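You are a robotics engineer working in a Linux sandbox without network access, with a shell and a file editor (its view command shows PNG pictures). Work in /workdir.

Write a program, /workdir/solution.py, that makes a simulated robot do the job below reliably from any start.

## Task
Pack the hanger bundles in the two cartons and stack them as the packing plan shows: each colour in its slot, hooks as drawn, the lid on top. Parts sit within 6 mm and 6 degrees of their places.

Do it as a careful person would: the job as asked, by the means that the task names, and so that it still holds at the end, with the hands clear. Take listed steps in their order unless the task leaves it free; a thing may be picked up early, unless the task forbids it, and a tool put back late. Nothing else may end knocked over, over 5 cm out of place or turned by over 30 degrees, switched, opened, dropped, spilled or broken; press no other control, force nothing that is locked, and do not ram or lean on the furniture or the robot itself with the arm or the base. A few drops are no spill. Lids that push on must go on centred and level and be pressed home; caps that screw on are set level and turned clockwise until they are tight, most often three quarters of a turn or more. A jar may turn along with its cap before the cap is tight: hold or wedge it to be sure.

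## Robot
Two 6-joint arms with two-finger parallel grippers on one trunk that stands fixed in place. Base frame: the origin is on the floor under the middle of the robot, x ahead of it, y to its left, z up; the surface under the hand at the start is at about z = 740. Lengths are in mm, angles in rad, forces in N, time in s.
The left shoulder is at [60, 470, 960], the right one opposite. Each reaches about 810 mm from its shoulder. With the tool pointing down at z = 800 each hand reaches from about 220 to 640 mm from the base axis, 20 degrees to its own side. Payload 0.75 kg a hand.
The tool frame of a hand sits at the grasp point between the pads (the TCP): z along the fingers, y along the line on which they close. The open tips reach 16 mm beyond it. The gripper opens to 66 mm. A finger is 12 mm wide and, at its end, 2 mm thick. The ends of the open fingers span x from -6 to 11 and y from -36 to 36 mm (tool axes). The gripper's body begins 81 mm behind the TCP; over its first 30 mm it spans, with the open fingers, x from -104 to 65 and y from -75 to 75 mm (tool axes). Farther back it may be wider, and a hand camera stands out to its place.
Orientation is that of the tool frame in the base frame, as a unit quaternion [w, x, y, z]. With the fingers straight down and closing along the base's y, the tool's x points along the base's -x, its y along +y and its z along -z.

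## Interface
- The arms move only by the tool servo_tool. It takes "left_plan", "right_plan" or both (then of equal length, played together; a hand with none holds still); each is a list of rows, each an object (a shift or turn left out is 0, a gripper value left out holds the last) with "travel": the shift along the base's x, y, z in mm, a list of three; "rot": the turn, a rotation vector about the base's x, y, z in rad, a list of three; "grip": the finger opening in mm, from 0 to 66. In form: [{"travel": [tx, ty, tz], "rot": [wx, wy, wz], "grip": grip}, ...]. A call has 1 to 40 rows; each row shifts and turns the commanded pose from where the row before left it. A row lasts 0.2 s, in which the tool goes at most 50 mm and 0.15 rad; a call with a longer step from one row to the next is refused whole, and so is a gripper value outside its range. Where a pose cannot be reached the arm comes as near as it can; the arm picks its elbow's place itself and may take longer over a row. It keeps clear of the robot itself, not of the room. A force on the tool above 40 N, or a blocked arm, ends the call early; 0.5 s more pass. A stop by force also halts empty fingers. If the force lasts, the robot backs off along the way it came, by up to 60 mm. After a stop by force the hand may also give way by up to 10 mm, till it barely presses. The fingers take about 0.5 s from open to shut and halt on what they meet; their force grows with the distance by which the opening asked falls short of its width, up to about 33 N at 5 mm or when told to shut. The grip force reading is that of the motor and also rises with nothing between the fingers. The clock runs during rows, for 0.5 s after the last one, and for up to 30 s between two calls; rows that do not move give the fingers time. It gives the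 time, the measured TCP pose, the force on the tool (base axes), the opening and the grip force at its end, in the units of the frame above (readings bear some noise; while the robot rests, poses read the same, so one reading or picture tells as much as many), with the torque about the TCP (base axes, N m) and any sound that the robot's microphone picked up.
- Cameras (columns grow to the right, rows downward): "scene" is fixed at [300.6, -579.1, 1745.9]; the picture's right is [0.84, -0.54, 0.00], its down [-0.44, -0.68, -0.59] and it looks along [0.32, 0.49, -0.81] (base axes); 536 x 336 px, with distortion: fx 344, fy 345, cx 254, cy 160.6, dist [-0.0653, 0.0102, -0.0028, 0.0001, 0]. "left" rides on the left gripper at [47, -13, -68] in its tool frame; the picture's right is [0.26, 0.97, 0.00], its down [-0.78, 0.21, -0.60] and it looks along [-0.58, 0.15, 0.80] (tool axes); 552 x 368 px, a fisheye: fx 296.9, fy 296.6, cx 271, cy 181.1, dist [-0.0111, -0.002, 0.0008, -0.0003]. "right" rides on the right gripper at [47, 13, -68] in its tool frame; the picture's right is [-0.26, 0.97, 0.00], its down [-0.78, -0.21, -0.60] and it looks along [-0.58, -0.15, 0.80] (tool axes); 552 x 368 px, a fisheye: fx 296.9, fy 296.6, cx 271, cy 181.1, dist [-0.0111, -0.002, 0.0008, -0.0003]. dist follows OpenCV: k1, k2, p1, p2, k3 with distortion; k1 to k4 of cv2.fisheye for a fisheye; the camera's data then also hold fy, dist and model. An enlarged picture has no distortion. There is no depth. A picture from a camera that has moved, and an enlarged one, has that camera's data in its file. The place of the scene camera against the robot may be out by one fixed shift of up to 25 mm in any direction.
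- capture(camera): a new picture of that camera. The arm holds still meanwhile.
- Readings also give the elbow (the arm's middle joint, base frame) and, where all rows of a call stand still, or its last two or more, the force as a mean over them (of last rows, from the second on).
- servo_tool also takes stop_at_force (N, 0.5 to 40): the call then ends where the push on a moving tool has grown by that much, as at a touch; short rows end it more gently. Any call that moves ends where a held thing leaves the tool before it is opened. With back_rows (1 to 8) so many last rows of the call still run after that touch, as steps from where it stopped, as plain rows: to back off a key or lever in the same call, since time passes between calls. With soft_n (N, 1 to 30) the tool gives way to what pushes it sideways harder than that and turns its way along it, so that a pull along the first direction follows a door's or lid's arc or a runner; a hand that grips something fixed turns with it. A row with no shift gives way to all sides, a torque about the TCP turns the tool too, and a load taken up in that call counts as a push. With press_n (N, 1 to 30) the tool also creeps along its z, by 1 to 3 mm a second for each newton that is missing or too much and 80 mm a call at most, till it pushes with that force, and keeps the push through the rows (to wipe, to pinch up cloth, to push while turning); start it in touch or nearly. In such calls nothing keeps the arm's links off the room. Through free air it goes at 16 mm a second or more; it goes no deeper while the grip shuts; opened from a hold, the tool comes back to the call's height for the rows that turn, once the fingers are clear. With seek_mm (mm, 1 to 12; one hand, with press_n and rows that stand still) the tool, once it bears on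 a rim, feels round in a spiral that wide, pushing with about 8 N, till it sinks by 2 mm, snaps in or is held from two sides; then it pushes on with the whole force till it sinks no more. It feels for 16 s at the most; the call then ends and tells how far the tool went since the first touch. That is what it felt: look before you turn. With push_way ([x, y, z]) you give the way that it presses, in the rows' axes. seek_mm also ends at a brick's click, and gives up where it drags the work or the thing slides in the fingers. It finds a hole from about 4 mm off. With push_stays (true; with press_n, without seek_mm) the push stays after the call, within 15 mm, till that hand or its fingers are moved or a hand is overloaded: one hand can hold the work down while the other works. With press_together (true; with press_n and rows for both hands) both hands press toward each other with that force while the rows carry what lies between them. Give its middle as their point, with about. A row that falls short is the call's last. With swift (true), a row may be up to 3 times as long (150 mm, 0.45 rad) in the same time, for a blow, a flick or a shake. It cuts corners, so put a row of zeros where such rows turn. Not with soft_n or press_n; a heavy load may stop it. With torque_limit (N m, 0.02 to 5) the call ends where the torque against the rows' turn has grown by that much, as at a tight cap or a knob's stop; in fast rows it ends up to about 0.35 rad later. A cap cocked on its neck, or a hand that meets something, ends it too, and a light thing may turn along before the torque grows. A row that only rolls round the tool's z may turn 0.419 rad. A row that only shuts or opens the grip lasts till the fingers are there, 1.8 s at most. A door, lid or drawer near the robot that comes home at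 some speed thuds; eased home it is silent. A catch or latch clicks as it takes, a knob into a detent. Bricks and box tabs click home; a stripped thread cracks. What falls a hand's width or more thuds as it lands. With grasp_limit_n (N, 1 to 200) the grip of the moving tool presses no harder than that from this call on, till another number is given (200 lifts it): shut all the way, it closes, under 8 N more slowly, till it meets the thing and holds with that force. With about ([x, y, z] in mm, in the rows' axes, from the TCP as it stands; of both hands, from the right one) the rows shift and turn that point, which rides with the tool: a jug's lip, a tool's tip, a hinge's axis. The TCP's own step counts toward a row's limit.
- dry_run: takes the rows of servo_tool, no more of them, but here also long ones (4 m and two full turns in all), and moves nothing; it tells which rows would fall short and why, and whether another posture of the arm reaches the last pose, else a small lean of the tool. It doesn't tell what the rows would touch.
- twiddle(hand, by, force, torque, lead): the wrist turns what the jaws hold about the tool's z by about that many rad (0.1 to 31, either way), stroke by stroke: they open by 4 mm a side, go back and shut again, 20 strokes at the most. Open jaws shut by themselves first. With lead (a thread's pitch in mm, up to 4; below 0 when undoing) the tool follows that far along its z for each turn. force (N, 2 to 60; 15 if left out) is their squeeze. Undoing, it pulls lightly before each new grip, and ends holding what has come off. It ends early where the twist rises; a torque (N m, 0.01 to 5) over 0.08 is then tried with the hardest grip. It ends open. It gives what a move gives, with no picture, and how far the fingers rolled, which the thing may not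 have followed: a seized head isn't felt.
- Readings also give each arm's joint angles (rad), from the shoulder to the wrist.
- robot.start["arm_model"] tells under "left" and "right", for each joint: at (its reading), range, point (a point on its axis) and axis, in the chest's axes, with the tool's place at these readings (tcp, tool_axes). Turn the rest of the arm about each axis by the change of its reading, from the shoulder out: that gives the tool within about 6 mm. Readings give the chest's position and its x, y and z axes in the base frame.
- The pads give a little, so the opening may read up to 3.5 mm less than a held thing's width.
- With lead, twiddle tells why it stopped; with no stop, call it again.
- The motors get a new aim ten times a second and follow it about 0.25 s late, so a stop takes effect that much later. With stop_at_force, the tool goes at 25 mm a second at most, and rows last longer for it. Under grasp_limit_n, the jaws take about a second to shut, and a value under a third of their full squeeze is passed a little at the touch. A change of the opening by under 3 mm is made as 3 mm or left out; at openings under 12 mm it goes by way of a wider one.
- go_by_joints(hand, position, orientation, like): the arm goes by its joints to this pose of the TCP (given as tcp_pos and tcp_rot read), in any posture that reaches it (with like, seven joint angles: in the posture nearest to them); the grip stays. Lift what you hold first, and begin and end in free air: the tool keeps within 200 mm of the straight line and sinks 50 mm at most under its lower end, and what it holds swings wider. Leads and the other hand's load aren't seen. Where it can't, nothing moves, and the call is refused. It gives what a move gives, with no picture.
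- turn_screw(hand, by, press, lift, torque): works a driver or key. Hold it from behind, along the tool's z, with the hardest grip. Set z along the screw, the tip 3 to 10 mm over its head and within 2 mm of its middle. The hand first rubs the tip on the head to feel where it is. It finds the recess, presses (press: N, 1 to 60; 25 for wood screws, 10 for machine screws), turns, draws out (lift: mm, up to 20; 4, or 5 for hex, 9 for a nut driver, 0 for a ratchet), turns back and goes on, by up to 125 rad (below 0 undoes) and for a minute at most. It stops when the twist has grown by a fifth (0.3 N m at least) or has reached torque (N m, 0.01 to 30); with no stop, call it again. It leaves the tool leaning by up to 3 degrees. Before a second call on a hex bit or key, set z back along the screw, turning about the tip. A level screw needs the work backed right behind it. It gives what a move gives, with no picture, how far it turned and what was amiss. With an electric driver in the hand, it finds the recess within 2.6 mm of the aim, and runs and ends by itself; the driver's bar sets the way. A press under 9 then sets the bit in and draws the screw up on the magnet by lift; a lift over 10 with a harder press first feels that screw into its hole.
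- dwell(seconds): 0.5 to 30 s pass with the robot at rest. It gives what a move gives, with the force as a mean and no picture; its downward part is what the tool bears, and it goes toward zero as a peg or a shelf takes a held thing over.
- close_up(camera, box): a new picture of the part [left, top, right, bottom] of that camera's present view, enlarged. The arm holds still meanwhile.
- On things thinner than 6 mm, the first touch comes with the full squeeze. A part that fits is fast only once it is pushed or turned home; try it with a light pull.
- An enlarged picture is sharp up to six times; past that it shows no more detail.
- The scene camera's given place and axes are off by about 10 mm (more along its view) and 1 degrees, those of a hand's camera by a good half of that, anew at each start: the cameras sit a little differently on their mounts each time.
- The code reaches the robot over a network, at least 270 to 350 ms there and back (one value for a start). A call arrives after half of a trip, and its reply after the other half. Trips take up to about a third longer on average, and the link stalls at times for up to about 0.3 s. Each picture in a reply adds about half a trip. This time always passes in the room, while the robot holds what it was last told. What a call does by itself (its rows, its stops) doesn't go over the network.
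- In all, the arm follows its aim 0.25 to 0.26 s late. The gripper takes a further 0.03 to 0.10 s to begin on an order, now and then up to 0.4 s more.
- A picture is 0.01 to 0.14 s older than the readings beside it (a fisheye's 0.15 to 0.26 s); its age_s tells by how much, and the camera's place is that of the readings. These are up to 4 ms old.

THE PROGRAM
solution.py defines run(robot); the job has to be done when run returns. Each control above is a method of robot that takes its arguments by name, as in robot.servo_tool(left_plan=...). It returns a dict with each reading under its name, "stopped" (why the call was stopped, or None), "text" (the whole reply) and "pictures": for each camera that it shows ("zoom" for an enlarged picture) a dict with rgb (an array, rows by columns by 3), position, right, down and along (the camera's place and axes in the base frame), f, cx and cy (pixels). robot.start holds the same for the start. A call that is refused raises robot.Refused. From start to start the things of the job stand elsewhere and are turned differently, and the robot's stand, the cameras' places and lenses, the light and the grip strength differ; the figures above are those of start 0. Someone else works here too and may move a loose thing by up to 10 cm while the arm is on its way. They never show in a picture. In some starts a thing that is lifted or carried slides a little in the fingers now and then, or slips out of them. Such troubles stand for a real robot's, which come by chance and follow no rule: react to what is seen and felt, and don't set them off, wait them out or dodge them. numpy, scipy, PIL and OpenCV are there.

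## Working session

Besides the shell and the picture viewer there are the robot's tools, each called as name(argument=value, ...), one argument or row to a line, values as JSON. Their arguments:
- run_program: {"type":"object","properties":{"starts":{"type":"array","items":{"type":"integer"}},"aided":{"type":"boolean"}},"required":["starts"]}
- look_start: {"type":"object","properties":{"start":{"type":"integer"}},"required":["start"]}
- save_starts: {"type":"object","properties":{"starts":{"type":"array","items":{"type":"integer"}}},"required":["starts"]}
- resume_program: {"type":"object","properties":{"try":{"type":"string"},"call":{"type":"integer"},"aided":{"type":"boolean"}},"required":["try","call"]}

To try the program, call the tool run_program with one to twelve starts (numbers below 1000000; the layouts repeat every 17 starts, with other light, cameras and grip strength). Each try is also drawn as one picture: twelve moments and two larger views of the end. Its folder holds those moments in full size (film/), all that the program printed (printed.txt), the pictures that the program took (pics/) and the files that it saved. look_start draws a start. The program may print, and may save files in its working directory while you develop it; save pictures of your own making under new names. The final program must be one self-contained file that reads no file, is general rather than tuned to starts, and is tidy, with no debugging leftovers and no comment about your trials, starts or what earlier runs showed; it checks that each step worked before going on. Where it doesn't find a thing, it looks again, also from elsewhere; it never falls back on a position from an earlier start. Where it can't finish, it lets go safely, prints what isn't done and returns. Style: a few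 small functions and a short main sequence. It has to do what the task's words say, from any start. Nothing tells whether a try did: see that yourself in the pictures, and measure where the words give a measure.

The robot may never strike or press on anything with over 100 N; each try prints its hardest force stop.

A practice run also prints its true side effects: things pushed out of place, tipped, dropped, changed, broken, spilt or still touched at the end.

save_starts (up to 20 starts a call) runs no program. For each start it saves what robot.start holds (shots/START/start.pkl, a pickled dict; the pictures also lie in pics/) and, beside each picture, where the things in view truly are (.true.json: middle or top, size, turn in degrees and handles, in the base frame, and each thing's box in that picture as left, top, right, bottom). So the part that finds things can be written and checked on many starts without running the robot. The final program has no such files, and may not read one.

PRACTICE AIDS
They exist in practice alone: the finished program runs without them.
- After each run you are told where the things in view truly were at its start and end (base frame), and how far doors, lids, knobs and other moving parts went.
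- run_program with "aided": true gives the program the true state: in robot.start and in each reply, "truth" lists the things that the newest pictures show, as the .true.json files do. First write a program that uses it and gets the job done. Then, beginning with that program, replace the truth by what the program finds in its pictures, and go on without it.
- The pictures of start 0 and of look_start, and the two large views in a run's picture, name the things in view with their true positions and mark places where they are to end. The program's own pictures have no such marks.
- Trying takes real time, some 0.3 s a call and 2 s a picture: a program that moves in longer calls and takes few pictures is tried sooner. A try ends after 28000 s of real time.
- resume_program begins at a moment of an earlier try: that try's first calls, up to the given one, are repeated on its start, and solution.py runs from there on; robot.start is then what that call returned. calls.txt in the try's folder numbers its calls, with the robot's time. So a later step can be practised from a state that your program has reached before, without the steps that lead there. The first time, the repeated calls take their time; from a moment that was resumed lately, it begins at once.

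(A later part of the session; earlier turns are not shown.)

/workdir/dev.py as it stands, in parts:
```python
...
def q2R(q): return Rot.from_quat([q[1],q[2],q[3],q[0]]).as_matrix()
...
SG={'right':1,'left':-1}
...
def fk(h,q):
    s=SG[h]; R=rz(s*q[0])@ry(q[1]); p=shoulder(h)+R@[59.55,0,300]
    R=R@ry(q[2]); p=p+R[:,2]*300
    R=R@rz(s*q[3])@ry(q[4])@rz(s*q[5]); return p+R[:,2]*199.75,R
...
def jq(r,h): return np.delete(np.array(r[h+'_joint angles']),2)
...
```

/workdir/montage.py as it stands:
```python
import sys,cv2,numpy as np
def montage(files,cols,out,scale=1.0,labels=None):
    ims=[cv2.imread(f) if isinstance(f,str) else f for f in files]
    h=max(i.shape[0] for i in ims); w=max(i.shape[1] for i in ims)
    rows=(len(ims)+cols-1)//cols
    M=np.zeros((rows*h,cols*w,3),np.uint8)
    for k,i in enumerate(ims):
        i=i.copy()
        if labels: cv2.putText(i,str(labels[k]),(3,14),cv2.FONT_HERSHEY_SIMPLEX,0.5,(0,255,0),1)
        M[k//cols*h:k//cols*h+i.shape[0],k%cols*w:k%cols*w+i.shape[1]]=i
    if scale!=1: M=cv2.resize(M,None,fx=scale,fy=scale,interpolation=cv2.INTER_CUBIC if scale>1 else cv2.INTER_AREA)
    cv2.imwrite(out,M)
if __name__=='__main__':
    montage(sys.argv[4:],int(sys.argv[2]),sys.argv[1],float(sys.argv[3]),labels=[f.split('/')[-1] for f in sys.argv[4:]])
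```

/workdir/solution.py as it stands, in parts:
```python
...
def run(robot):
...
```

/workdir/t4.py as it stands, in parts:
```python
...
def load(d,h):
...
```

```bash
cd /workdir
python3 - <<'E'
from dev import *
for s in (0,5,9,16):
    st=pickle.load(open(f'shots/{s}/start.pkl','rb'))
    print(st['chest position'],[ (j['point'],j['axis'],j['at']) for j in st['arm_model']['left']['joints'][:1]] if 'joints' in st['arm_model']['left'] else st['arm_model']['left'])
    for h in SG:
        c=st['pictures'][h]; p,R=np.array(st[h+'_tcp_pos']),q2R(st[h+'_tcp_rot']); p2,R2=fk(h,jq(st,h))
        print(h,R.T@(c['position']-p),(R.T@np.array(c['along'])).round(4).tolist(),(R.T@np.array(c['right'])).round(4).tolist(),c['position'].tolist(),st[h+'_tcp_pos'],st[h+'_tcp_rot'],p2-p)
L=pickle.load(open('runs/007_start14/log.pkl','rb'))
print(L[0]['r'].keys()); print(L[0]['r']['text'][:1500]); print(len(L[0]['r'].get('truth',[])))
E
```

```text
[0.1, 0.2, 960.0] {'at': [0.46112, -0.0569, 0.0, 1.4666, -0.00035, 1.74271, 0.46059], 'range': [[-3.05433, 3.05433], [-1.81514, 1.22173], [0.0, 0.0], [0.03491, 3.10669], [-3.05433, 3.05433], [-1.8326, 2.19911], [-3.05433, 3.05433]], 'point': [[60.0, 470.0, -48.0], [60.0, 470.0, 0.0], [60.0, 470.0, 0.0], [98.0, 451.1, 302.9], [274.7, 363.3, 335.0], [363.1, 319.4, 351.0], [362.1, 319.9, 246.3]], 'axis': [[0.0, 0.0, -1.0], [0.445, 0.8955, 0.0], [0.0, 0.0, 0.0], [0.445, 0.8955, 0.0], [-0.8839, 0.4393, -0.1605], [0.445, 0.8955, 0.0003], [0.0095, -0.005, 0.9999]], 'slides': [False, False, False, False, False, False, False], 'tcp': [361.3, 320.4, 151.3], 'tool_axes': [[-1.0, -0.0002, 0.0087], [-0.0001, 1.0, 0.005], [-0.0087, 0.005, -0.9999]]}
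right [ 46.58  12.28 -67.57] [-0.5752, -0.1535, 0.8034] [-0.2558, 0.9667, 0.0015] [303.2, -43.0, 1056.9] [349.4, -56.0, 989.2] [-0.003, -0.001, 1.0, -0.006] [-0.52  0.38 -0.18]
left [ 48.15 -12.59 -68.49] [-0.576, 0.1517, 0.8033] [0.2561, 0.9666, 0.0012] [313.7, 307.5, 1180.1] [361.3, 320.5, 1111.3] [-0.004, 0.0, 1.0, 0.003] [-0.36  0.03  0.53]
[0.1, 0.1, 960.2] {'at': [0.93759, 0.4496, 0.0, 1.06587, 0.00105, 1.63904, 0.93602], 'range': [[-3.05433, 3.05433], [-1.81514, 1.22173], [0.0, 0.0], [0.03491, 3.10669], [-3.05433, 3.05433], [-1.8326, 2.19911], [-3.05433, 3.05433]], 'point': [[60.0, 470.0, -48.0], [60.0, 470.0, 0.0], [60.0, 470.0, 0.0], [168.9, 321.7, 244.3], [287.0, 160.7, 255.4], [346.1, 80.2, 260.9], [345.2, 81.2, 156.2]], 'axis': [[0.0, 0.0, -1.0], [0.8062, 0.5917, 0.0], [0.0, 0.0, 0.0], [0.8062, 0.5917, 0.0], [-0.5908, 0.8049, -0.0554], [0.8062, 0.5916, -0.001], [0.0084, -0.0097, 0.9999]], 'slides': [False, False, False, False, False, False, False], 'tcp': [344.5, 82.1, 61.2], 'tool_axes': [[-1.0, 0.0009, 0.0076], [0.0009, 1.0, 0.0097], [-0.0076, 0.0097, -0.9999]]}
right [ 47.48  14.16 -67.33] [-0.5753, -0.1515, 0.8037] [-0.2556, 0.9667, -0.0006] [346.0, -198.0, 1058.5] [393.1, -212.6, 991.0] [-0.003, -0.001, 1.0, -0.004] [ 0.49 -0.07  0.27]
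left [ 47.21 -13.31 -68.95] [-0.5751, 0.1534, 0.8035] [0.2563, 0.9667, -0.001] [297.6, 68.2, 1090.3] [344.4, 82.2, 1021.2] [-0.003, 0.0, 1.0, 0.005] [ 0.12 -0.   -0.27]
[-0.1, -0.1, 959.9] {'at': [0.88366, 0.1782, 0.0, 1.31528, -0.0007, 1.65876, 0.88209], 'range': [[-3.05433, 3.05433], [-1.81514, 1.22173], [0.0, 0.0], [0.03491, 3.10669], [-3.05433, 3.05433], [-1.8326, 2.19911], [-3.05433, 3.05433]], 'point': [[60.0, 470.0, -48.1], [60.0, 470.0, 0.0], [60.0, 470.0, 0.0], [130.9, 383.6, 284.7], [257.4, 229.4, 300.1], [320.7, 152.3, 307.9], [320.0, 153.3, 203.1]], 'axis': [[0.0, 0.0, -1.0], [0.7731, 0.6343, 0.0], [0.0, 0.0, 0.0], [0.7731, 0.6343, 0.0], [-0.6324, 0.7707, -0.0772], [0.773, 0.6344, 0.0007], [0.0062, -0.0087, 0.9999]], 'slides': [False, False, False, False, False, False, False], 'tcp': [319.5, 154.1, 108.1], 'tool_axes': [[-1.0, 0.0007, 0.0054], [0.0008, 1.0, 0.0087], [-0.0054, 0.0087, -0.9999]]}
right [ 46.54  11.59 -67.37] [-0.5762, -0.1522, 0.8031] [-0.257, 0.9664, -0.0012] [295.5, -82.5, 1095.4] [341.5, -94.9, 1027.8] [-0.004, 0.0, 1.0, -0.006] [-0.07 -0.09  0.66]
left [ 48.41 -12.55 -68.61] [-0.5772, 0.1531, 0.8021] [0.2536, 0.9673, -0.002] [271.7, 141.1, 1136.8] [319.7, 154.2, 1068.0] [-0.003, 0.0, 1.0, 0.004] [-0.2  -0.03 -0.01]
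[0.2, 0.2, 960.0] {'at': [0.41923, -0.04049, 0.00017, 1.52908, -0.0007, 1.66452, 0.41713], 'range': [[-3.05433, 3.05433], [-1.81514, 1.22173], [0.0, 0.0], [0.03491, 3.10669], [-3.05433, 3.05433], [-1.8326, 2.19911], [-3.05433, 3.05433]], 'point': [[60.0, 470.0, -48.0], [60.0, 470.0, 0.0], [60.0, 470.0, 0.0], [103.3, 450.7, 302.2], [285.3, 369.6, 318.6], [376.4, 329.0, 326.8], [375.3, 329.6, 222.1]], 'axis': [[0.0, 0.0, -1.0], [0.4071, 0.9134, 0.0], [0.0, 0.0, 0.0], [0.4071, 0.9134, 0.0], [-0.9103, 0.4057, -0.0821], [0.407, 0.9134, 0.0006], [0.0102, -0.0053, 0.9999]], 'slides': [False, False, False, False, False, False, False], 'tcp': [374.4, 330.1, 127.1], 'tool_axes': [[-1.0, 0.0012, 0.0094], [0.0012, 1.0, 0.0052], [-0.0094, 0.0053, -0.9999]]}
right [ 48.01  13.55 -67.31] [-0.5773, -0.1527, 0.8022] [-0.2557, 0.9667, 0.0] [241.1, -12.6, 1125.7] [288.6, -27.0, 1058.2] [-0.004, -0.001, 1.0, -0.007] [ 0.27  0.08 -0.63]
left [ 47.42 -13.18 -68.3 ] [-0.575, 0.153, 0.8038] [0.2575, 0.9663, 0.0003] [327.6, 316.5, 1155.7] [374.5, 330.0, 1087.1] [-0.004, 0.001, 1.0, 0.003] [-0.24  0.03 -0.18]
dict_keys(['stopped', 'text', 'clock', 'left_tcp_pos', 'left_tcp_rot', 'left_force', 'left_torque', 'left_width', 'left_grasp_force', 'left_joint angles', 'left_elbow', 'right_tcp_pos', 'right_tcp_rot', 'right_force', 'right_torque', 'right_width', 'right_grasp_force', 'right_joint angles', 'right_elbow', "right joints allow a turn about the tool's z of", 'chest position', 'chest axes', 'truth', 'pictures'])
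clock: 2.5
left_tcp_pos: [415.3, 316.6, 1019.5]
left_tcp_rot: [-0.004, 0.0, 1.0, 0.004]
left_force: [-0.4, 1.6, 0.0]
left_torque: [-0.05, -0.04, -0.05]
left_width: 66.1
left_grasp_force: 0.1
left_joint angles: [0.41, 0.106, 0.0, 1.574, -0.003, 1.473, 0.408]
left_elbow: [143.9, 433.9, 1251.8]
right_tcp_pos: [333.8, -428.6, 1083.8]
right_tcp_rot: [-0.004, 0.002, 1.0, 0.005]
right_force: [5.3, 1.3, 0.6]
right_torque: [0.02, -0.24, 0.02]
right_width: 66.1
right_grasp_force: 0.1
right_joint angles: [0.141, -0.265, 0.0, 1.775, 0.012, 1.639, 0.145]
right_elbow: [38.9, -473.0, 1265.2]
right joints allow a turn about the tool's z of: [2.793, -3.142]
chest position: [0.0, 0.1, 960.1]
chest axes: [[1.0, 0.0, 0.0], [0.0, 1.0, 0.0], [0.0, 0.0, 1.0]]
16
```

```bash
cd /workdir; python3 - <<'E'
from dev import *
for d in ('007_start14','007_start2'):
  L=pickle.load(open(f'runs/{d}/log.pkl','rb'))
  st=pickle.load(open(f"shots/{d.split('start')[1]}/start.pkl",'rb'))
  for h in SG:
    M=[]
    for c,r in [(st['pictures'][h],st)]+[(l['r']['pictures'][h],l['last']) for l in L if l['kind']=='pic' and l['h']==h]:
        p,R=np.array(r[h+'_tcp_pos']),q2R(r[h+'_tcp_rot']); M.append(np.r_[R.T@(c['position']-p),R.T@c['along']*57.3,R.T@c['right']*57.3])
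    M=np.array(M);print(d,h,M[0],'\n',M[1:].mean(0),'\n',M[1:].std(0), c['along'].tolist())
E
```

```text
007_start14 right [ 47.39  11.81 -67.64 -32.99  -8.81  46.02 -14.7   55.38   0.06] 
 [ 47.94  12.41 -68.08 -33.07  -8.78  45.96 -14.67  55.39   0.03] 
 [0.75 0.6  0.95 0.08 0.19 0.09 0.05 0.01 0.2 ] [0.3479, 0.3309, -0.8772]
007_start14 left [ 48.58 -12.09 -67.89 -33.01   8.75  46.02  14.68  55.39  -0.01] 
 [ 48.4  -12.74 -68.03 -33.03   8.78  45.99  14.69  55.39  -0.02] 
 [0.28 0.28 0.27 0.04 0.04 0.03 0.05 0.01 0.05] [0.6165, 0.2083, -0.7593]
007_start2 right [ 46.28  12.44 -67.8  -32.94  -8.82  46.05 -14.81  55.35   0.01] 
 [ 47.46  12.12 -67.47 -33.04  -8.81  45.98 -14.77  55.36   0.  ] 
 [0.62 0.62 0.3  0.05 0.06 0.04 0.05 0.01 0.06] [0.3426, 0.3421, -0.8751]
007_start2 left [ 48.05 -12.65 -68.32 -33.01   8.64  46.03  14.52  55.43  -0.  ] 
 [ 47.56 -12.8  -68.41 -33.06   8.66  45.99  14.55  55.42   0.02] 
 [0.48 0.27 0.22 0.05 0.05 0.03 0.04 0.01 0.06] [0.3426, -0.5617, -0.753]
```

```bash
mkdir -p /workdir/src; cd /workdir
cat > src/10_geometry.py <<'E'
"""Pack the hanger bundles into two cartons, stack the cartons and put the lid on."""
import cv2
import numpy as np
from scipy.spatial.transform import Rotation

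# ------------------------------------------------------------------ geometry

X, Y, Z, RX, RY, RZ = range(6)
DEG = np.pi / 180
RANDOM = np.random.default_rng(0)


class Trouble(Exception):
    """A step that could not be done."""


def move(axis, value):
    """Shift along or turn about one axis, as 4x4 matrices."""
    value = np.asarray(value, float)
    T = np.zeros(value.shape + (4, 4)) + np.eye(4)
    if axis < RX:
        T[..., axis, 3] = value
    else:
        i, j = (axis + 1) % 3, (axis + 2) % 3
        T[..., i, i] = T[..., j, j] = np.cos(value)
        T[..., j, i], T[..., i, j] = np.sin(value), -np.sin(value)
    return T


def pose(x=0, y=0, z=0, yaw=0):
    return move(X, x) @ move(Y, y) @ move(Z, z) @ move(RZ, yaw)


def frame(position, axes):
    T = np.eye(4)
    T[:3, :3], T[:3, 3] = Rotation.from_matrix(axes).as_matrix(), position
    return T


def inv(T):
    return np.linalg.inv(T)


def exp(twist):
    """Pose of a shift and a rotation vector."""
    twist = np.asarray(twist, float)
    T = np.zeros(twist.shape[:-1] + (4, 4)) + np.eye(4)
    T[..., :3, :3] = Rotation.from_rotvec(twist[..., 3:]).as_matrix()
    T[..., :3, 3] = twist[..., :3]
    return T


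def log(T):
    return np.concatenate([T[..., :3, 3], Rotation.from_matrix(T[..., :3, :3]).as_rotvec()], -1)


def adjoint(T):
    """Carries twists from a frame into its parent."""
    A = np.zeros(T.shape[:-2] + (6, 6))
    A[..., :3, :3] = A[..., 3:, 3:] = T[..., :3, :3]
    A[..., :3, 3:] = np.cross(T[..., :3, 3:], T[..., :3, :3], axis=-2)
    return A


def apply(T, points):
    return np.asarray(points) @ np.swapaxes(T[..., :3, :3], -1, -2) + T[..., None, :3, 3]


def norm(v):
    return np.linalg.norm(v, axis=-1)


def wrap(angle):
    return (angle + np.pi) % (2 * np.pi) - np.pi


def yaw_of(T):
    return np.arctan2(T[..., 1, 0], T[..., 0, 0])


def spread(x, y, z, rx, ry, rz):
    """Covariance of a twist from standard deviations in mm and degrees."""
    return np.diag(np.array([x, y, z, rx * DEG, ry * DEG, rz * DEG]) ** 2)


def between(A, B, step=12):
    """Poses on the straight way from A to B."""
    shift, turn = B[:3, 3] - A[:3, 3], log(inv(A) @ B)[3:]
    share = np.linspace(0, 1, 2 + int(max(norm(shift), 250 * norm(turn)) / step))[:, None]
    T = A @ exp(np.c_[0 * share * shift, share * turn])
    T[:, :3, 3] += share * shift
    return T
E
cat > src/20_arm.py <<'E'


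# ---------------------------------------------------------------------- arms

LINK_AXES = (X, Y, Z, RX, RY, RZ, RY, X, Z, RY, Z, RZ, RY, RZ, Z)
LINK_DOUBT = np.array([6, 6, 6, *np.full(2, .4 * DEG), *np.full(2, .6 * DEG), 1, 3, .6 * DEG, 3,
                       *np.full(3, 2.5 * DEG), .3])
JOINTS = [5, 6, 9, 11, 12, 13]
LOWEST = np.array([-170, -95, 32, -170, 17, -170]) * DEG
HIGHEST = np.array([170, 66, 160, 170, 120, 170]) * DEG
MASSES = ((1, 6, (40, 0, 204), .79), (2, 9, (0, 0, 105), .32), (3, 9, (0, 0, 252), .41),
          (4, 12, (0, 0, 47), .115), (5, 14, (-12, 0, -107), .85))  # joint, link, place, kg
SOFTNESS = np.array([0, .17, .2, .5, .4, .5]) * DEG / 1000  # rad per N mm


class Arm:
    """One arm: its calibrated kinematics and moves that make up for sag and friction."""

    def __init__(self, robot, name):
        self.robot, self.name = robot, name
        self.side = 1 if name == 'left' else -1
        self.links = np.array([60, 470 * self.side, 960, 0, 0, 0, 0, 59.55, 300, 0, 300, 0, 0, 0, 199.75])
        self.error = np.zeros(21)  # of the 15 links and of the camera's mount
        self.doubt = np.diag(np.r_[LINK_DOUBT, 6, 5, 6, np.full(3, .4 * DEG)] ** -2.)
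        self.read(robot.start)
        self.aim = self.q - self.sag(self.q)
        self.stated_mount = inv(self.tool()) @ stated_pose(robot.start['pictures'][name])

    def frames(self, q, true=True):
        values = np.zeros(np.shape(q)[:-1] + (15,)) + self.links + self.error[:15] * true
        values[..., JOINTS] += q
        frames = [np.eye(4)]
        for k, axis in enumerate(LINK_AXES):
            frames.append(frames[-1] @ move(axis, values[..., k]))
        return np.stack(frames[1:], -3)

    def tool(self, q=None, true=True):
        return self.frames(self.q if q is None else q, true)[..., -1, :, :]

    def mount(self):
        return self.stated_mount @ exp(self.error[15:])

    def camera(self, q):
        """The camera's pose, and the twists by which each error moves it."""
        frames = self.frames(q)
        camera = frames[..., -1, :, :] @ self.mount()
        twists = np.swapaxes(adjoint(frames), -1, -2)[..., range(15), LINK_AXES, :]
        return camera, np.concatenate([np.swapaxes(twists, -1, -2), adjoint(camera)], -1)

    def solve(self, T, true=True):
        """Joint angles for tool poses."""
        v = self.links + self.error[:15] * true
        T = inv(pose(*v[:3]) @ move(RX, v[3]) @ move(RY, v[4])) @ T
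        wrist = T[..., :3, 3] - v[14] * T[..., :3, 2]
        upper, crank, fore = np.hypot(v[7], v[8]), np.arctan2(v[7], v[8]), v[10]
        bend = np.arccos(np.clip((norm(wrist) ** 2 - upper ** 2 - fore ** 2) / (2 * upper * fore), -1, 1))
        waist = np.arctan2(wrist[..., 1], wrist[..., 0])
        shoulder = (np.arctan2(norm(wrist[..., :2]), wrist[..., 2]) - crank
                    - np.arctan2(fore * np.sin(bend), upper + fore * np.cos(bend)))
        M = move(RY, -shoulder - bend - crank) @ move(RZ, -waist) @ T
        q = np.stack([waist, shoulder, bend + crank, np.arctan2(M[..., 1, 2], M[..., 0, 2]),
                      np.arccos(np.clip(M[..., 2, 2], -1, 1)), np.arctan2(M[..., 2, 1], -M[..., 2, 0])], -1)
        return wrap(q - v[JOINTS])

    def sag(self, q):
        """How far the arm's weight turns each joint."""
        frames, torque = self.frames(q, False), np.zeros(np.shape(q))
        for last, link, place, mass in MASSES:
            centre = apply(frames[..., link, :, :], [place])[..., 0, :]
            for j, k in enumerate(JOINTS[:last + 1]):
                moment = np.cross(centre - frames[..., k, :3, 3], [0, 0, -9.81 * mass])
                torque[..., j] += (moment * frames[..., k, :3, LINK_AXES[k] - RX]).sum(-1)
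        return torque * SOFTNESS

    def read(self, reply):
        turn = Rotation.from_quat(np.roll(reply[self.name + '_tcp_rot'], -1)).as_matrix()
        self.q = self.solve(frame(reply[self.name + '_tcp_pos'], turn), False)
        self.width = reply[self.name + '_width']

    def play(self, rows, **options):
        for i in range(0, len(rows), 40):
            reply = self.robot.servo_tool(**{self.name + '_plan': rows[i:i + 40]}, **options)
            self.read(reply)
            if reply['stopped']:
                self.aim = self.q - self.sag(self.q)
                return reply['stopped']

    def follow(self, path, speed=42, grip=None, rest=0):
        """Go through joint waypoints at about that many mm a row."""
        path = self.paced(np.vstack([self.q, path]), speed)
        sag = self.sag(path)
        friction = np.array([.15, .1, .3, .15, .25, .15]) * DEG + np.outer(.6 * abs(sag[:, 1]), np.eye(6)[1])
        lead, aims = self.aim - path[0] + sag[0], [self.aim]
        for i in range(1, len(path)):
            lead = np.clip(lead + 6 * (path[i] - path[i - 1]), -friction[i], friction[i])
            aims.append(path[i] - sag[i] + lead)
        tools = self.tool(np.array(aims), False)
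        rows = []
        for A, B in zip(tools, tools[1:]):
            travel, turn = B[:3, 3] - A[:3, 3], log(B @ inv(A))[3:]
            parts = int(max(norm(travel) / 49.5, norm(turn) / .148)) + 1
            rows += [{'travel': (travel / parts).tolist(), 'rot': (turn / parts).tolist()}] * parts
        if grip is not None:
            rows[0] = dict(rows[0], grip=float(grip))
        stopped = self.play(rows + [{}] * rest)
        if stopped:
            raise Trouble(f'the {self.name} arm was stopped: {stopped}')
        self.aim = aims[-1] + .7 * (self.q - path[-1])

    def paced(self, path, speed):
        """One waypoint a row, with a soft start and stop."""
        parts = 2 + int(abs(np.diff(path, axis=0)).max() / .03)
        fine = np.vstack([np.linspace(a, b, parts) for a, b in zip(path, path[1:])])
        tools = self.tool(fine)
        steps = log(inv(tools[:-1]) @ tools[1:])
        cost = np.maximum(np.maximum(norm(steps[:, :3]), 310 * norm(steps[:, 3:])),
                          220 * abs(np.diff(fine, axis=0)).max(1))
        way = np.r_[0, np.cumsum(cost + 1e-9)]
        count = int(way[-1] / speed + 1.8) + (way[-1] > 2 * speed)
        pace = np.minimum(np.minimum(np.arange(count), np.arange(count)[::-1]) + .7, 2)
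        marks = np.r_[0, np.cumsum(pace)] * way[-1] / pace.sum()
        return np.array([np.interp(marks, way, joint) for joint in fine.T]).T

    def go(self, T, speed=25, **options):
        """Go straight to a tool pose."""
        path = self.solve(between(self.tool(), T)[1:])
        if not within_reach(path, 6 * DEG).all():
            raise Trouble(f'the {self.name} arm cannot reach')
        self.follow(path, speed, **options)

    def settle(self, T, slack=(1, 1, 1.5), point=np.eye(4)):
        """Correct until a frame on the tool is within that many mm, along its axes, of its place."""
        for _ in range(5):
            if (abs(log(inv(T @ point) @ self.tool() @ point)[:3]) < slack).all():
                return
            self.go(T)

    def grip(self, width, **options):
        self.play([{'grip': float(width)}], **options)


def within_reach(q, spare=0):
    return ((q > LOWEST - spare) & (q < HIGHEST + spare / 2)).all(-1)


def stated_pose(picture):
    return frame(picture['position'], np.array([picture['right'], picture['down'], picture['along']]).T)
E
cat > build.py <<'E'
import sys,glob
parts=sorted(glob.glob('/workdir/src/[0-9]*.py'))
s=''.join(open(p).read() for p in parts)
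open('/workdir/core.py','w').write(s)
for t in sys.argv[1:]: s+='\n\n'+open(t).read()
open('/workdir/solution.py','w').write(s)
E
python3 build.py; python3 - <<'E'
from core import *
import pickle,time
class R: start=pickle.load(open('shots/0/start.pkl','rb'))
for h in ('left','right'):
    a=Arm(R,h); print(a.q.round(3),R.start[h+'_joint angles'],np.degrees(a.sag(a.q)).round(2)); 
    a.error=RANDOM.normal(size=21)*np.r_[LINK_DOUBT,1,1,1,.01,.01,.01]
    q=a.q+RANDOM.normal(size=(5,6))*.2; print(abs(a.solve(a.tool(q))-q).max())
    C,J=a.camera(a.q); e=RANDOM.normal(size=21)*1e-5; a.error+=e; print(log(a.camera(a.q)[0]@inv(C))/(J@e))
    t=time.time(); p=a.paced(q,42); print(len(p),time.time()-t)
E
```

```text
[-0.462 -0.058  1.467  0.002  1.742 -0.461] [0.461, -0.058, 0.0, 1.466, 0.0, 1.744, 0.461] [ 0.    0.87  0.84 -0.02  0.03  0.  ]
8.881784197001252e-16
[1.00243541 0.99464746 0.99976673 0.99486572 1.00194002 1.61751148]
22 0.0008351802825927734
[ 0.961  0.551  1.005 -0.002  1.599  0.959] [0.962, 0.553, 0.0, 1.002, 0.0, 1.602, 0.958] [ 0.    1.49  0.85  0.04  0.02 -0.  ]
8.881784197001252e-16
[0.99170635 0.99547324 1.01877499 0.99828883 0.99401329 1.00136244]
24 0.0005285739898681641
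```

```bash
cd /workdir; cat > src/30_shapes.py <<'E'


# -------------------------------------------------------------------- shapes

TABLE = 740
ORANGE, WARM, LIGHT = range(3)  # picture channels
CARTON_HALF, CARTON_WIDE, CARTON_HIGH, WALL = 139, 91.7, 152, 3
LID_HALF, LID_WIDE, LID_TOP = 145, 98, 20
FINGER = np.array([  # z, least x, most x, inner y, outer y of a shut finger
    (16, -1.5, 8.35, 0, 2), (-20, -14.4, 15.7, 3.6, 17.6), (-34, -21, 23, 3.6, 24),
    (-50, -23, 25, 3.6, 29), (-81, -22, 22, 3.6, 29)])


def edge(a, b, inward, channel, bloom=.25, step=6, trim=3):
    """Points on a straight edge: place, direction, the side that is higher in a channel, bloom in px."""
    a, b = np.array(a, float), np.array(b, float)
    along = (b - a) / norm(b - a)
    points = np.linspace(a + trim * along, b - trim * along, max(2, int(norm(b - a) / step)))
    return np.c_[points, np.tile([*along, *inward, channel, bloom], (len(points), 1))]


def outline(half, wide, z, inward, channel, bloom=.25):
    """The four edges of a level rectangle; inward gives (towards the middle, up)."""
    edges = []
    for s in (-1, 1):
        edges.append(edge((-half, s * wide, z), (half, s * wide, z), (0, -s * inward[0], inward[1]), channel, bloom))
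        edges.append(edge((s * half, -wide, z), (s * half, wide, z), (-s * inward[0], 0, inward[1]), channel, bloom))
    return edges


def box(x, y, z):
    """Middle and half size of a box that spans these ranges."""
    return np.array([np.mean([x, y, z], 1), abs(np.diff([x, y, z])[:, 0]) / 2])


class Shape:
    """Edges to look for in pictures and boxes that hide them."""

    def __init__(self, edges, boxes=()):
        self.edges, self.boxes = np.vstack(edges), np.reshape(boxes, (-1, 2, 3))


def carton_shape():
    a, b, h = CARTON_HALF, CARTON_WIDE, CARTON_HIGH
    edges = outline(a, b, h, (1, 0), ORANGE, .6) + outline(a - WALL, b - WALL, h, (-1, 0), ORANGE, .6)
    edges += outline(a, b, 5, (0, 1), WARM)
    edges += [edge((s * a, t * b, 5), (s * a, t * b, h), (-s, -t, 0), WARM, step=10) for s in (-1, 1) for t in (-1, 1)]
    walls = [box((-a, a), (s * b, s * (b - WALL)), (5, h)) for s in (-1, 1)]
    walls += [box((s * a, s * (a - WALL)), (-b, b), (5, h)) for s in (-1, 1)]
    return Shape(edges, walls + [box((-a, a), (-b, b), (5, 8))])


def lid_shape():
    a, b = LID_HALF, LID_WIDE
    return Shape(outline(a, b, LID_TOP, (1, 0), ORANGE), [box((-a, a), (-b, b), (0, LID_TOP))])


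def fingers_shape(width):
    edges = []
    for s in (-1, 1):
        (z0, lo0, hi0, in0, out0), (z1, lo1, hi1, in1, out1) = FINGER[:2] + np.array([0, 0, 0, 1, 1]) * width / 2
        edges.append(edge((hi0, s * out0, z0), (hi1, s * out1, z1), (1, s, 0), LIGHT, 0, 2))
        edges.append(edge((lo0, s * in0, z0), (lo1, s * in1, z1), (-1, -s, 0), LIGHT, 0, 2))
        edges.append(edge((lo0, s * in0, z0), (hi0, s * in0, z0), (0, -s, 1), LIGHT, 0, 1, 1.5))
    return Shape(edges)


def finger_corners(width, s):
    return np.array([[(x, s * (y + width / 2), z) for x in (lo, hi) for y in (inner, outer)]
                     for z, lo, hi, inner, outer in FINGER])


CARTON, LID = carton_shape(), lid_shape()
E
cat > src/40_vision.py <<'E'


# -------------------------------------------------------------------- vision

class View:
    """One picture, with the eye that took it."""

    def __init__(self, picture, eye):
        self.picture, self.eye, self.q = picture, eye, eye.q
        self.rgb = cv2.GaussianBlur(picture['rgb'].astype(np.float32), (0, 0), .7)
        self.rgb /= np.percentile(self.rgb[..., 0], 90)
        r, g, b = np.moveaxis(self.rgb, 2, 0)
        self.channels = np.dstack([r - .6 * b, (r - b) / (r + b + .1), self.rgb.max(2)])
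        self.covered = np.zeros(r.shape, np.uint8)
        self.covered[:3] = self.covered[-3:] = self.covered[:, :3] = self.covered[:, -3:] = 1

    def cover_fingers(self):
        for s in (-1, 1):
            corners = apply(inv(self.eye.mount()), finger_corners(self.eye.width, s))
            for a, b in zip(corners, corners[1:]):
                pixels = self.project(np.linspace(a, b, 4).reshape(-1, 3))
                cv2.fillConvexPoly(self.covered, cv2.convexHull(pixels.round().astype(np.int32)), 1)
        self.covered = cv2.dilate(self.covered, np.ones((5, 5)))

    def pose(self):
        return self.eye.camera(self.q)[0]

    def project(self, points):
        """Pixels of points in the camera's frame."""
        c, k = self.picture, self.picture.get('dist')
        x, y, z = np.moveaxis(points, -1, 0)
        if c.get('model') == 'fisheye':
            r = np.hypot(x, y) + 1e-9
            t = np.arctan2(r, z)
            scale = t * np.polyval([*k[::-1], 1], np.minimum(t * t, 3)) / r
            x, y = x * scale, y * scale
        else:
            x, y = np.clip([x, y] / np.maximum(z, 1), -1.5, 1.5)
            if k is not None:
                rr = x * x + y * y
                scale = 1 + rr * (k[0] + rr * (k[1] + rr * k[4]))
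                x, y = (x * scale + 2 * k[2] * x * y + k[3] * (rr + 2 * x * x),
                        y * scale + 2 * k[3] * x * y + k[2] * (rr + 2 * y * y))
        return np.stack([c['f'] * x + c['cx'], c.get('fy', c['f']) * y + c['cy']], -1)

    def at(self, image, pixels):
        """Nearest values of an image."""
        u = np.clip(pixels + .5, 0, np.array(self.covered.shape[::-1]) - 1).astype(int)
        return image[u[..., 1], u[..., 0]]


def blocked(points, eye, boxes):
    """Which points have one of the boxes between them and the eye."""
    rays = (points - eye)[:, None] + 1e-9
    near, far = ((boxes[:, 0] + s * (boxes[:, 1] - .3) - eye) / rays for s in (-1, 1))
    enter, leave = np.minimum(near, far).max(2), np.maximum(near, far).min(2)
    return ((enter < leave) & (enter < .999) & (leave > 0)).any(1)


def unhidden(points, screens):
    """Which points of the camera's frame are clear of all (pose, boxes)."""
    clear = points[:, 2] > 10
    for T, boxes in screens:
        back = inv(T)
        clear[clear] = ~blocked(apply(back, points[clear]), back[:3, 3], boxes)
    return clear


def trace(view, edges, T):
    """Pixels of edge points, their normals, and how far a twist of T moves them along these."""
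    points = apply(T, edges[:, :3])
    pixels = view.project(points)
    slope = (view.project(points[:, None] + .01 * T[:3, :3].T) - pixels[:, None]) / .01
    normals = np.einsum('ni,nij->nj', edges[:, 3:6], slope) @ [[0, 1], [-1, 0]]
    normals /= norm(normals)[:, None] + 1e-9
    push = np.einsum('nij,nj->ni', slope, normals)
    side = np.where((push * edges[:, 6:9]).sum(1) < 0, -1, 1)[:, None]
    normals, push = normals * side, push * side
    return pixels - normals * edges[:, 10:], normals, np.c_[push, np.cross(edges[:, :3], push)]


def nearest_steps(view, edges, pixels, normals, reach):
    """How far along each normal the picture steps up; nan where it doesn't."""
    s = np.arange(-reach - 1, reach + 1.1, .5)
    line = (pixels[:, None] + s[:, None] * normals[:, None]).astype(np.float32)
    each = np.arange(len(edges))
    values = cv2.remap(view.channels, line, None, cv2.INTER_LINEAR)[each, :, edges[:, 9].astype(int)]
    rise = values[:, 2:] - values[:, :-2]
    a, b, c = rise[:, :-2], rise[:, 1:-1], rise[:, 2:]
    worth = ((b >= a) & (b > c) & (b > .02)) * np.minimum(b, .12) * np.exp(-(s[2:-2] / reach) ** 2)
    best = each, worth.argmax(1)
    found = s[2:-2][best[1]] + .25 * (a - c)[best] / ((a - 2 * b + c)[best] - 1e-9)
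    return np.where(worth[best] > 0, found, np.nan)


class Fit:
    """A shape laid on the edges of a view: its pose in the camera's frame and how well it is known."""

    def __init__(self, view, shape, guess, cov, screens=()):
        self.view, self.shape, self.guess, self.screens = view, shape, guess, list(screens)
        self.pose, self.prior, self.count, self.share = guess, np.linalg.inv(cov), 0, 0
        self.look()
        if len(self.edges) < 16:
            return
        moves = trace(view, self.edges, guess)[2]
        doubt = np.sqrt(np.percentile(np.einsum('ni,ij,nj->n', moves, cov, moves), 75))
        starts = self.likely_twists(cov, doubt) if doubt > 2.5 else [np.zeros(6)]
        tries = [self.refine(twist, (7, 5, 3)) for twist in starts]
        twist = max(tries, key=lambda t: t[1] - t[0] @ self.prior @ t[0] / 2)[0]
        self.pose = guess @ exp(twist)
        self.look()
        if len(self.edges) >= 16:
            twist, self.count, self.weight, self.pull = self.refine(twist, (3, 2, 2))
            self.pose, self.share = guess @ exp(twist), self.count / len(self.edges)
            self.surprise = twist @ self.prior @ twist

    def look(self):
        """Keep the edge points that can be seen."""
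        points = apply(self.pose, self.shape.edges[:, :3])
        seen = unhidden(points, self.screens + [(self.pose, self.shape.boxes)])
        self.edges = self.shape.edges[seen & (self.view.at(self.view.covered, self.view.project(points)) == 0)]

    def likely_twists(self, cov, doubt):
        view, edges = self.view, self.edges[::1 + len(self.edges) // 90]
        normals, each = trace(view, edges, self.guess)[1], np.arange(len(edges))
        soft = cv2.GaussianBlur(view.channels, (0, 0), np.clip(doubt / 8, 1, 2.5))
        rises = np.stack([cv2.Sobel(soft, -1, 1, 0), cv2.Sobel(soft, -1, 0, 1)], -1) / 8
        twists, kept = np.zeros((1, 6)), []
        for scale, count in ((1.3, 1500), (.3, 800), (.12, 500)):
            twists = twists[np.arange(count) % len(twists)] + RANDOM.multivariate_normal(np.zeros(6), cov * scale ** 2, count)
            pixels = view.project(apply(self.guess @ exp(twists), edges[:, :3]))
            rise = (view.at(rises, pixels)[:, each, edges[:, 9].astype(int)] * normals).sum(-1)
            order = np.argsort(-np.clip(rise, -.01, .025).sum(1))[:40]
            twists, pixels = twists[order], pixels[order]
        for i in range(len(twists)):
            if all(abs(((pixels[i] - pixels[j]) * normals).sum(1)).mean() > 2.5 for j in kept):
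                kept.append(i)
        return twists[kept[:4]]

    def refine(self, twist, reaches):
        for reach in reaches:
            pixels, normals, moves = trace(self.view, self.edges, self.guess @ exp(twist))
            gaps = np.nan_to_num(nearest_steps(self.view, self.edges, pixels, normals, reach), nan=99)
            for _ in range(3):
                weights = (1 + (gaps / (.35 * reach)) ** 2) ** -2 / (.6 * reach) ** 2
                weight = moves.T @ (moves * weights[:, None])
                change = np.linalg.solve(weight + self.prior, moves.T @ (weights * gaps) - self.prior @ twist)
                twist, gaps = twist + change, gaps - moves @ change
        return twist, (abs(gaps) < .9).sum(), weight, self.prior @ twist
E
cat > src/50_survey.py <<'E'


# ------------------------------------------------- calibration and placement

class SceneCamera:
    name, q = 'scene', np.zeros(6)

    def __init__(self, picture):
        self.stated, self.error = stated_pose(picture), np.zeros(6)
        self.doubt = np.linalg.inv(spread(18, 18, 22, 1.2, 1.2, 1.2))

    def camera(self, q):
        T = np.broadcast_to(self.stated @ exp(self.error), np.shape(q)[:-1] + (4, 4))
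        return T, adjoint(T)


class Place:
    """Where a thing stands between two disturbances."""

    def __init__(self, T, cov):
        self.first, self.doubt, self.error = T, np.linalg.inv(cov), np.zeros(6)

    def pose(self):
        return self.first @ exp(self.error)


class Survey:
    """Finds the errors of arms and cameras and the places of things from all sightings together."""
    JITTER = spread(.4, .4, .4, .07, .07, .07)

    def __init__(self, eyes):
        self.eyes, self.spans, self.size = eyes, {}, 0
        self.cov, self.sightings = np.zeros((0, 0)), {eye: [] for eye in eyes}
        for eye in eyes:
            self.enter(eye)

    def enter(self, unknown):
        count = len(unknown.error)
        self.spans[unknown] = np.arange(self.size, self.size + count)
        self.size += count
        self.cov = np.pad(self.cov, (0, count))
        self.cov[-count:, -count:] = np.linalg.inv(unknown.doubt)

    def expect(self, view, place):
        """Pose of a place in a view's frame, and its covariance."""
        camera, twists = view.eye.camera(view.q)
        T = place.pose()
        moves, span = -adjoint(inv(T)) @ twists, self.spans[view.eye]
        if place in self.spans:
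            moves, span = np.c_[moves, np.eye(6)], np.r_[span, self.spans[place]]
        cov = moves @ self.cov[np.ix_(span, span)] @ moves.T
        cov += self.jitter(inv(camera) @ T) + (0 if place in self.spans else np.linalg.inv(place.doubt))
        return inv(camera) @ T, cov

    def jitter(self, seen):
        carry = adjoint(inv(seen))
        return carry @ self.JITTER @ carry.T

    def add(self, fit, place):
        """Note a sighting of a place, or (with None) of the eye's own fingers."""
        if place is not None and place not in self.spans:
            self.enter(place)
        blur = np.linalg.inv(np.eye(6) + fit.weight @ self.jitter(fit.pose) * (.2 if place is None else 1))
        self.sightings[fit.view.eye].append((fit.view.q, place, inv(fit.pose), blur @ fit.weight, blur @ fit.pull))

    def solve(self, rounds=2):
        for _ in range(rounds):
            H, g = np.zeros((self.size, self.size)), np.zeros(self.size)
            for unknown, span in self.spans.items():
                H[np.ix_(span, span)], g[span] = unknown.doubt, unknown.doubt @ unknown.error
            for eye in self.eyes:
                if self.sightings[eye]:
                    self.gather(eye, H, g)
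            self.cov = np.linalg.inv(H)
            change = self.cov @ g
            for unknown, span in self.spans.items():
                unknown.error = unknown.error - change[span]

    def gather(self, eye, H, g):
        q, places, back, weights, pulls = zip(*self.sightings[eye])
        cameras, twists = eye.camera(np.array(q))
        T = np.array([place.pose() if place else camera @ inv(eye.mount()) for place, camera in zip(places, cameras)])
        misses, carried = log(np.array(back) @ inv(cameras) @ T), -adjoint(inv(T)) @ twists
        for place, miss, moves, weight, pull in zip(places, misses, carried, weights, pulls):
            if place:
                moves, span = np.c_[moves, np.eye(6)], np.r_[self.spans[eye], self.spans[place]]
            else:
                moves, span = moves[:, 15:], self.spans[eye][15:]
            trust = 1 / (1 + miss @ weight @ miss / 30)
            H[np.ix_(span, span)] += trust * moves.T @ weight @ moves
            g[span] += trust * moves.T @ (weight @ miss - pull)


def sight_fingers(survey, view):
    """Find where the camera sits on its hand."""
    arm, span = view.eye, survey.spans[view.eye][15:]
    carry = adjoint(arm.mount())
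    cov = carry @ (survey.cov[np.ix_(span, span)] + .2 * survey.JITTER) @ carry.T
    fit = Fit(view, fingers_shape(arm.width), inv(arm.mount()), cov)
    if fit.share > .6:
        survey.add(fit, None)
    return fit
E
cat > dbg.py <<'E'
from core import *
import pickle,time,os
from montage import montage
np.set_printoptions(precision=2,suppress=True,linewidth=190)
def tw(v): return np.r_[v[:3],v[3:]/DEG]
def draw(view,fits,k=1,mask=False):
    im=cv2.resize(view.picture['rgb'][...,::-1],None,fx=k,fy=k,interpolation=cv2.INTER_CUBIC)
    if mask:
        cs,_=cv2.findContours(cv2.resize(view.covered,None,fx=k,fy=k),cv2.RETR_LIST,cv2.CHAIN_APPROX_SIMPLE); cv2.drawContours(im,cs,-1,(255,0,255),1)
    for f in fits:
        if len(f.edges)==0: continue
        u,n,_=trace(view,f.edges,f.pose); d=nearest_steps(view,f.edges,u,n,2)
        for p,e in zip(u,d): cv2.circle(im,tuple(np.round((p+.5)*k-.5).astype(int)),1,(0,255,0) if abs(e)<.9 else (0,0,255),-1)
    return im
def tpose(t): return pose(t['centre'][0],t['centre'][1],t['centre'][2]-t['size'][2]/2,t['yaw']*DEG)
def xyz(T): return np.r_[T[:3,3],Rotation.from_matrix(T[:3,:3]).as_euler('ZYX',degrees=True)]
E
python3 build.py; cat > t8.py <<'E'
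from dbg import *
import sys
d=sys.argv[1]
L=pickle.load(open(f'runs/{d}/log.pkl','rb'))
class R: start=pickle.load(open(f"shots/{d.split('start')[1]}/start.pkl",'rb'))
arms={h:Arm(R,h) for h in ('left','right')}; S=Survey(list(arms.values()))
tr=L[0]['r']['truth']; B={t['name']:(Place(tpose(t)@pose(10,-10,0,.05),spread(20,20,.3,.05,.05,4)),LID if 'lid' in t['name'] else CARTON) for t in tr if 'carton' in t['name']}
ims=[]
for l in L:
    if l['kind']!='pic' or l['cam']=='scene': continue
    a=arms[l['h']]; a.read(l['last']); t=time.time(); v=View(l['r']['pictures'][l['h']],a)
    f=sight_fingers(S,v); S.solve(); v.cover_fingers(); F=[f]; o=f'{a.name} fing {f.share:.2f} '
    for n,(p,sh) in B.items():
        Z,cov=S.expect(v,p); scr=[(inv(v.pose())@p2.pose(),s2.boxes) for p2,s2 in B.values() if p2 is not p]
        f=Fit(v,sh,Z,cov,scr); F.append(f)
        ok=f.share>.55 and f.count>40
        if f.count: o+=f'| {n[:6]} {f.count:3d} {f.share:.2f} {f.surprise:5.1f} {"+" if ok else "-"}'
        if ok: S.add(f,p); S.solve()
    print(o,f'{time.time()-t:.2f}s'); ims.append(draw(v,F,1,True))
for a in arms.values(): e=a.error.copy(); e[[3,4,5,6,9,11,12,13,18,19,20]]/=DEG; print(e)
for (n,(p,sh)),t in zip(B.items(),tr): print(n,xyz(p.pose()),t['centre'],t['yaw'])
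montage([ims[i] for i in (0,1,2,5,10,20,36,37,50)],3,'v/a.png')
E
python3 t8.py 007_start14 | awk 'NR<14||NR>34&&NR<48||NR>68'
```

```text
left fing 0.96 | yellow 403 0.96   2.5 +| green  217 0.89   1.7 +| carton  33 1.00   1.7 - 0.16s
left fing 0.98 | yellow 317 0.98   3.7 +| green  200 0.91   0.1 +| carton 101 0.89   3.9 + 0.08s
left fing 0.93 | yellow 250 1.00   0.9 +| green  193 0.91   0.2 +| carton 124 0.78   2.6 + 0.04s
left fing 0.84 | yellow 302 0.99   1.8 +| green   79 0.87   0.5 + 0.03s
left fing 0.95 | yellow 338 0.95   0.6 +| green  210 0.69   0.4 +| carton  12 0.52   0.2 - 0.03s
left fing 0.95 | yellow 241 0.99   0.2 +| green   38 0.97   0.4 -| carton 116 0.84   2.6 + 0.03s
left fing 0.89 | yellow 308 0.99   0.8 +| green   90 0.96   0.4 +| carton 139 0.90   2.0 + 0.04s
left fing 0.97 | yellow 361 0.95   0.5 +| green  288 0.80   0.3 +| carton  71 0.81   2.1 + 0.04s
left fing 0.95 | yellow 303 0.99   1.3 +| green  141 0.93   1.7 +| carton  40 1.00   0.2 - 0.04s
left fing 0.90 | yellow 324 0.99   0.8 +| green  281 0.80   0.3 +| carton  40 0.85   0.2 - 0.04s
left fing 0.93 | yellow 222 0.91   0.4 +| green   76 0.96   0.1 +| carton 153 1.00   1.6 + 0.04s
left fing 0.98 | yellow 313 0.98   0.3 +| green  147 0.99   0.1 +| carton  28 0.97   0.7 - 0.04s
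left fing 1.00 | yellow 159 0.89   0.3 +| carton  21 0.72   1.5 - 0.03s
left fing 0.96 | yellow 146 0.95   0.2 +| green   15 0.88   0.4 -| carton  93 1.00   3.8 + 0.06s
left fing 0.96 | yellow 249 1.00   0.7 +| green  131 0.92   1.8 +| carton 138 0.97   0.2 + 0.07s
right fing 0.98 | yellow 310 0.89   6.4 +| green  156 0.97   0.8 +| carton  96 1.00   0.9 + 0.14s
right fing 0.94 | yellow 371 0.93   1.9 +| green  111 0.99   1.0 +| carton 129 0.89   2.2 + 0.08s
right fing 0.93 | yellow 111 0.33   1.3 -| carton   5 0.08   0.1 - 0.04s
right fing 0.97 | yellow 306 0.89   2.1 +| green  265 0.99   0.4 +| carton  80 0.92   0.1 + 0.08s
right fing 0.91 | yellow 313 0.92   3.5 +| green  126 0.91   4.7 +| carton 125 1.00   0.7 + 0.08s
right fing 0.88 | yellow 132 0.78   3.9 +| green  113 0.93   1.5 + 0.06s
right fing 0.98 | yellow 298 0.93   0.8 +| green  236 0.91   1.5 + 0.06s
right fing 0.95 | yellow 310 0.92   1.3 +| green  307 0.86   0.3 +| carton  85 0.83   0.3 + 0.08s
right fing 0.90 | yellow 339 0.93   0.3 +| green   52 0.95   0.2 +| carton  75 0.88   1.4 + 0.08s
right fing 0.94 | yellow 262 0.91   1.7 +| carton  82 1.00   1.0 + 0.07s
right fing 0.95 | yellow 334 0.89   0.7 +| carton 120 1.00   0.9 + 0.06s
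right fing 0.87 | yellow 301 0.86   2.7 +| green  108 0.99   0.7 +| carton  64 1.00   1.2 + 0.11s
right fing 0.90 | yellow 344 0.85   0.1 +| green  210 0.93   0.2 +| carton  92 1.00   0.3 + 0.11s
right fing 0.80 | yellow 297 0.86   0.3 +| green  109 0.91   0.0 +| carton  27 0.79   0.1 - 0.09s
right fing 0.97 | yellow 301 0.94   0.6 +| green  153 1.00   0.4 +| carton  16 1.00   0.5 - 0.09s
[-5.04  3.65 -1.51 -0.3   0.06  0.06  0.23  0.38  2.23 -0.41  1.58  1.16 -1.74  2.36  0.54  2.9   7.85 17.03 -0.32 -0.31  0.47]
[ 3.3  -4.21  2.34  0.01 -0.36 -0.55  0.48  0.27  2.99  0.09  2.53  2.75 -1.55  4.79  0.51  3.83 -2.98  3.27 -0.52  0.31 -0.12]
yellow banded carton [525.13  53.09 739.12  -4.79   0.05  -0.15] [517.0, 49.0, 816.0] -5.0
green banded carton [ 718.6  -288.59  739.56  128.91    0.1     0.09] [706.0, -291.0, 816.0] 129.0
carton lid [654.9  393.9  741.31 -87.78  -0.01   0.03] [648.0, 386.0, 765.0] -88.0
```

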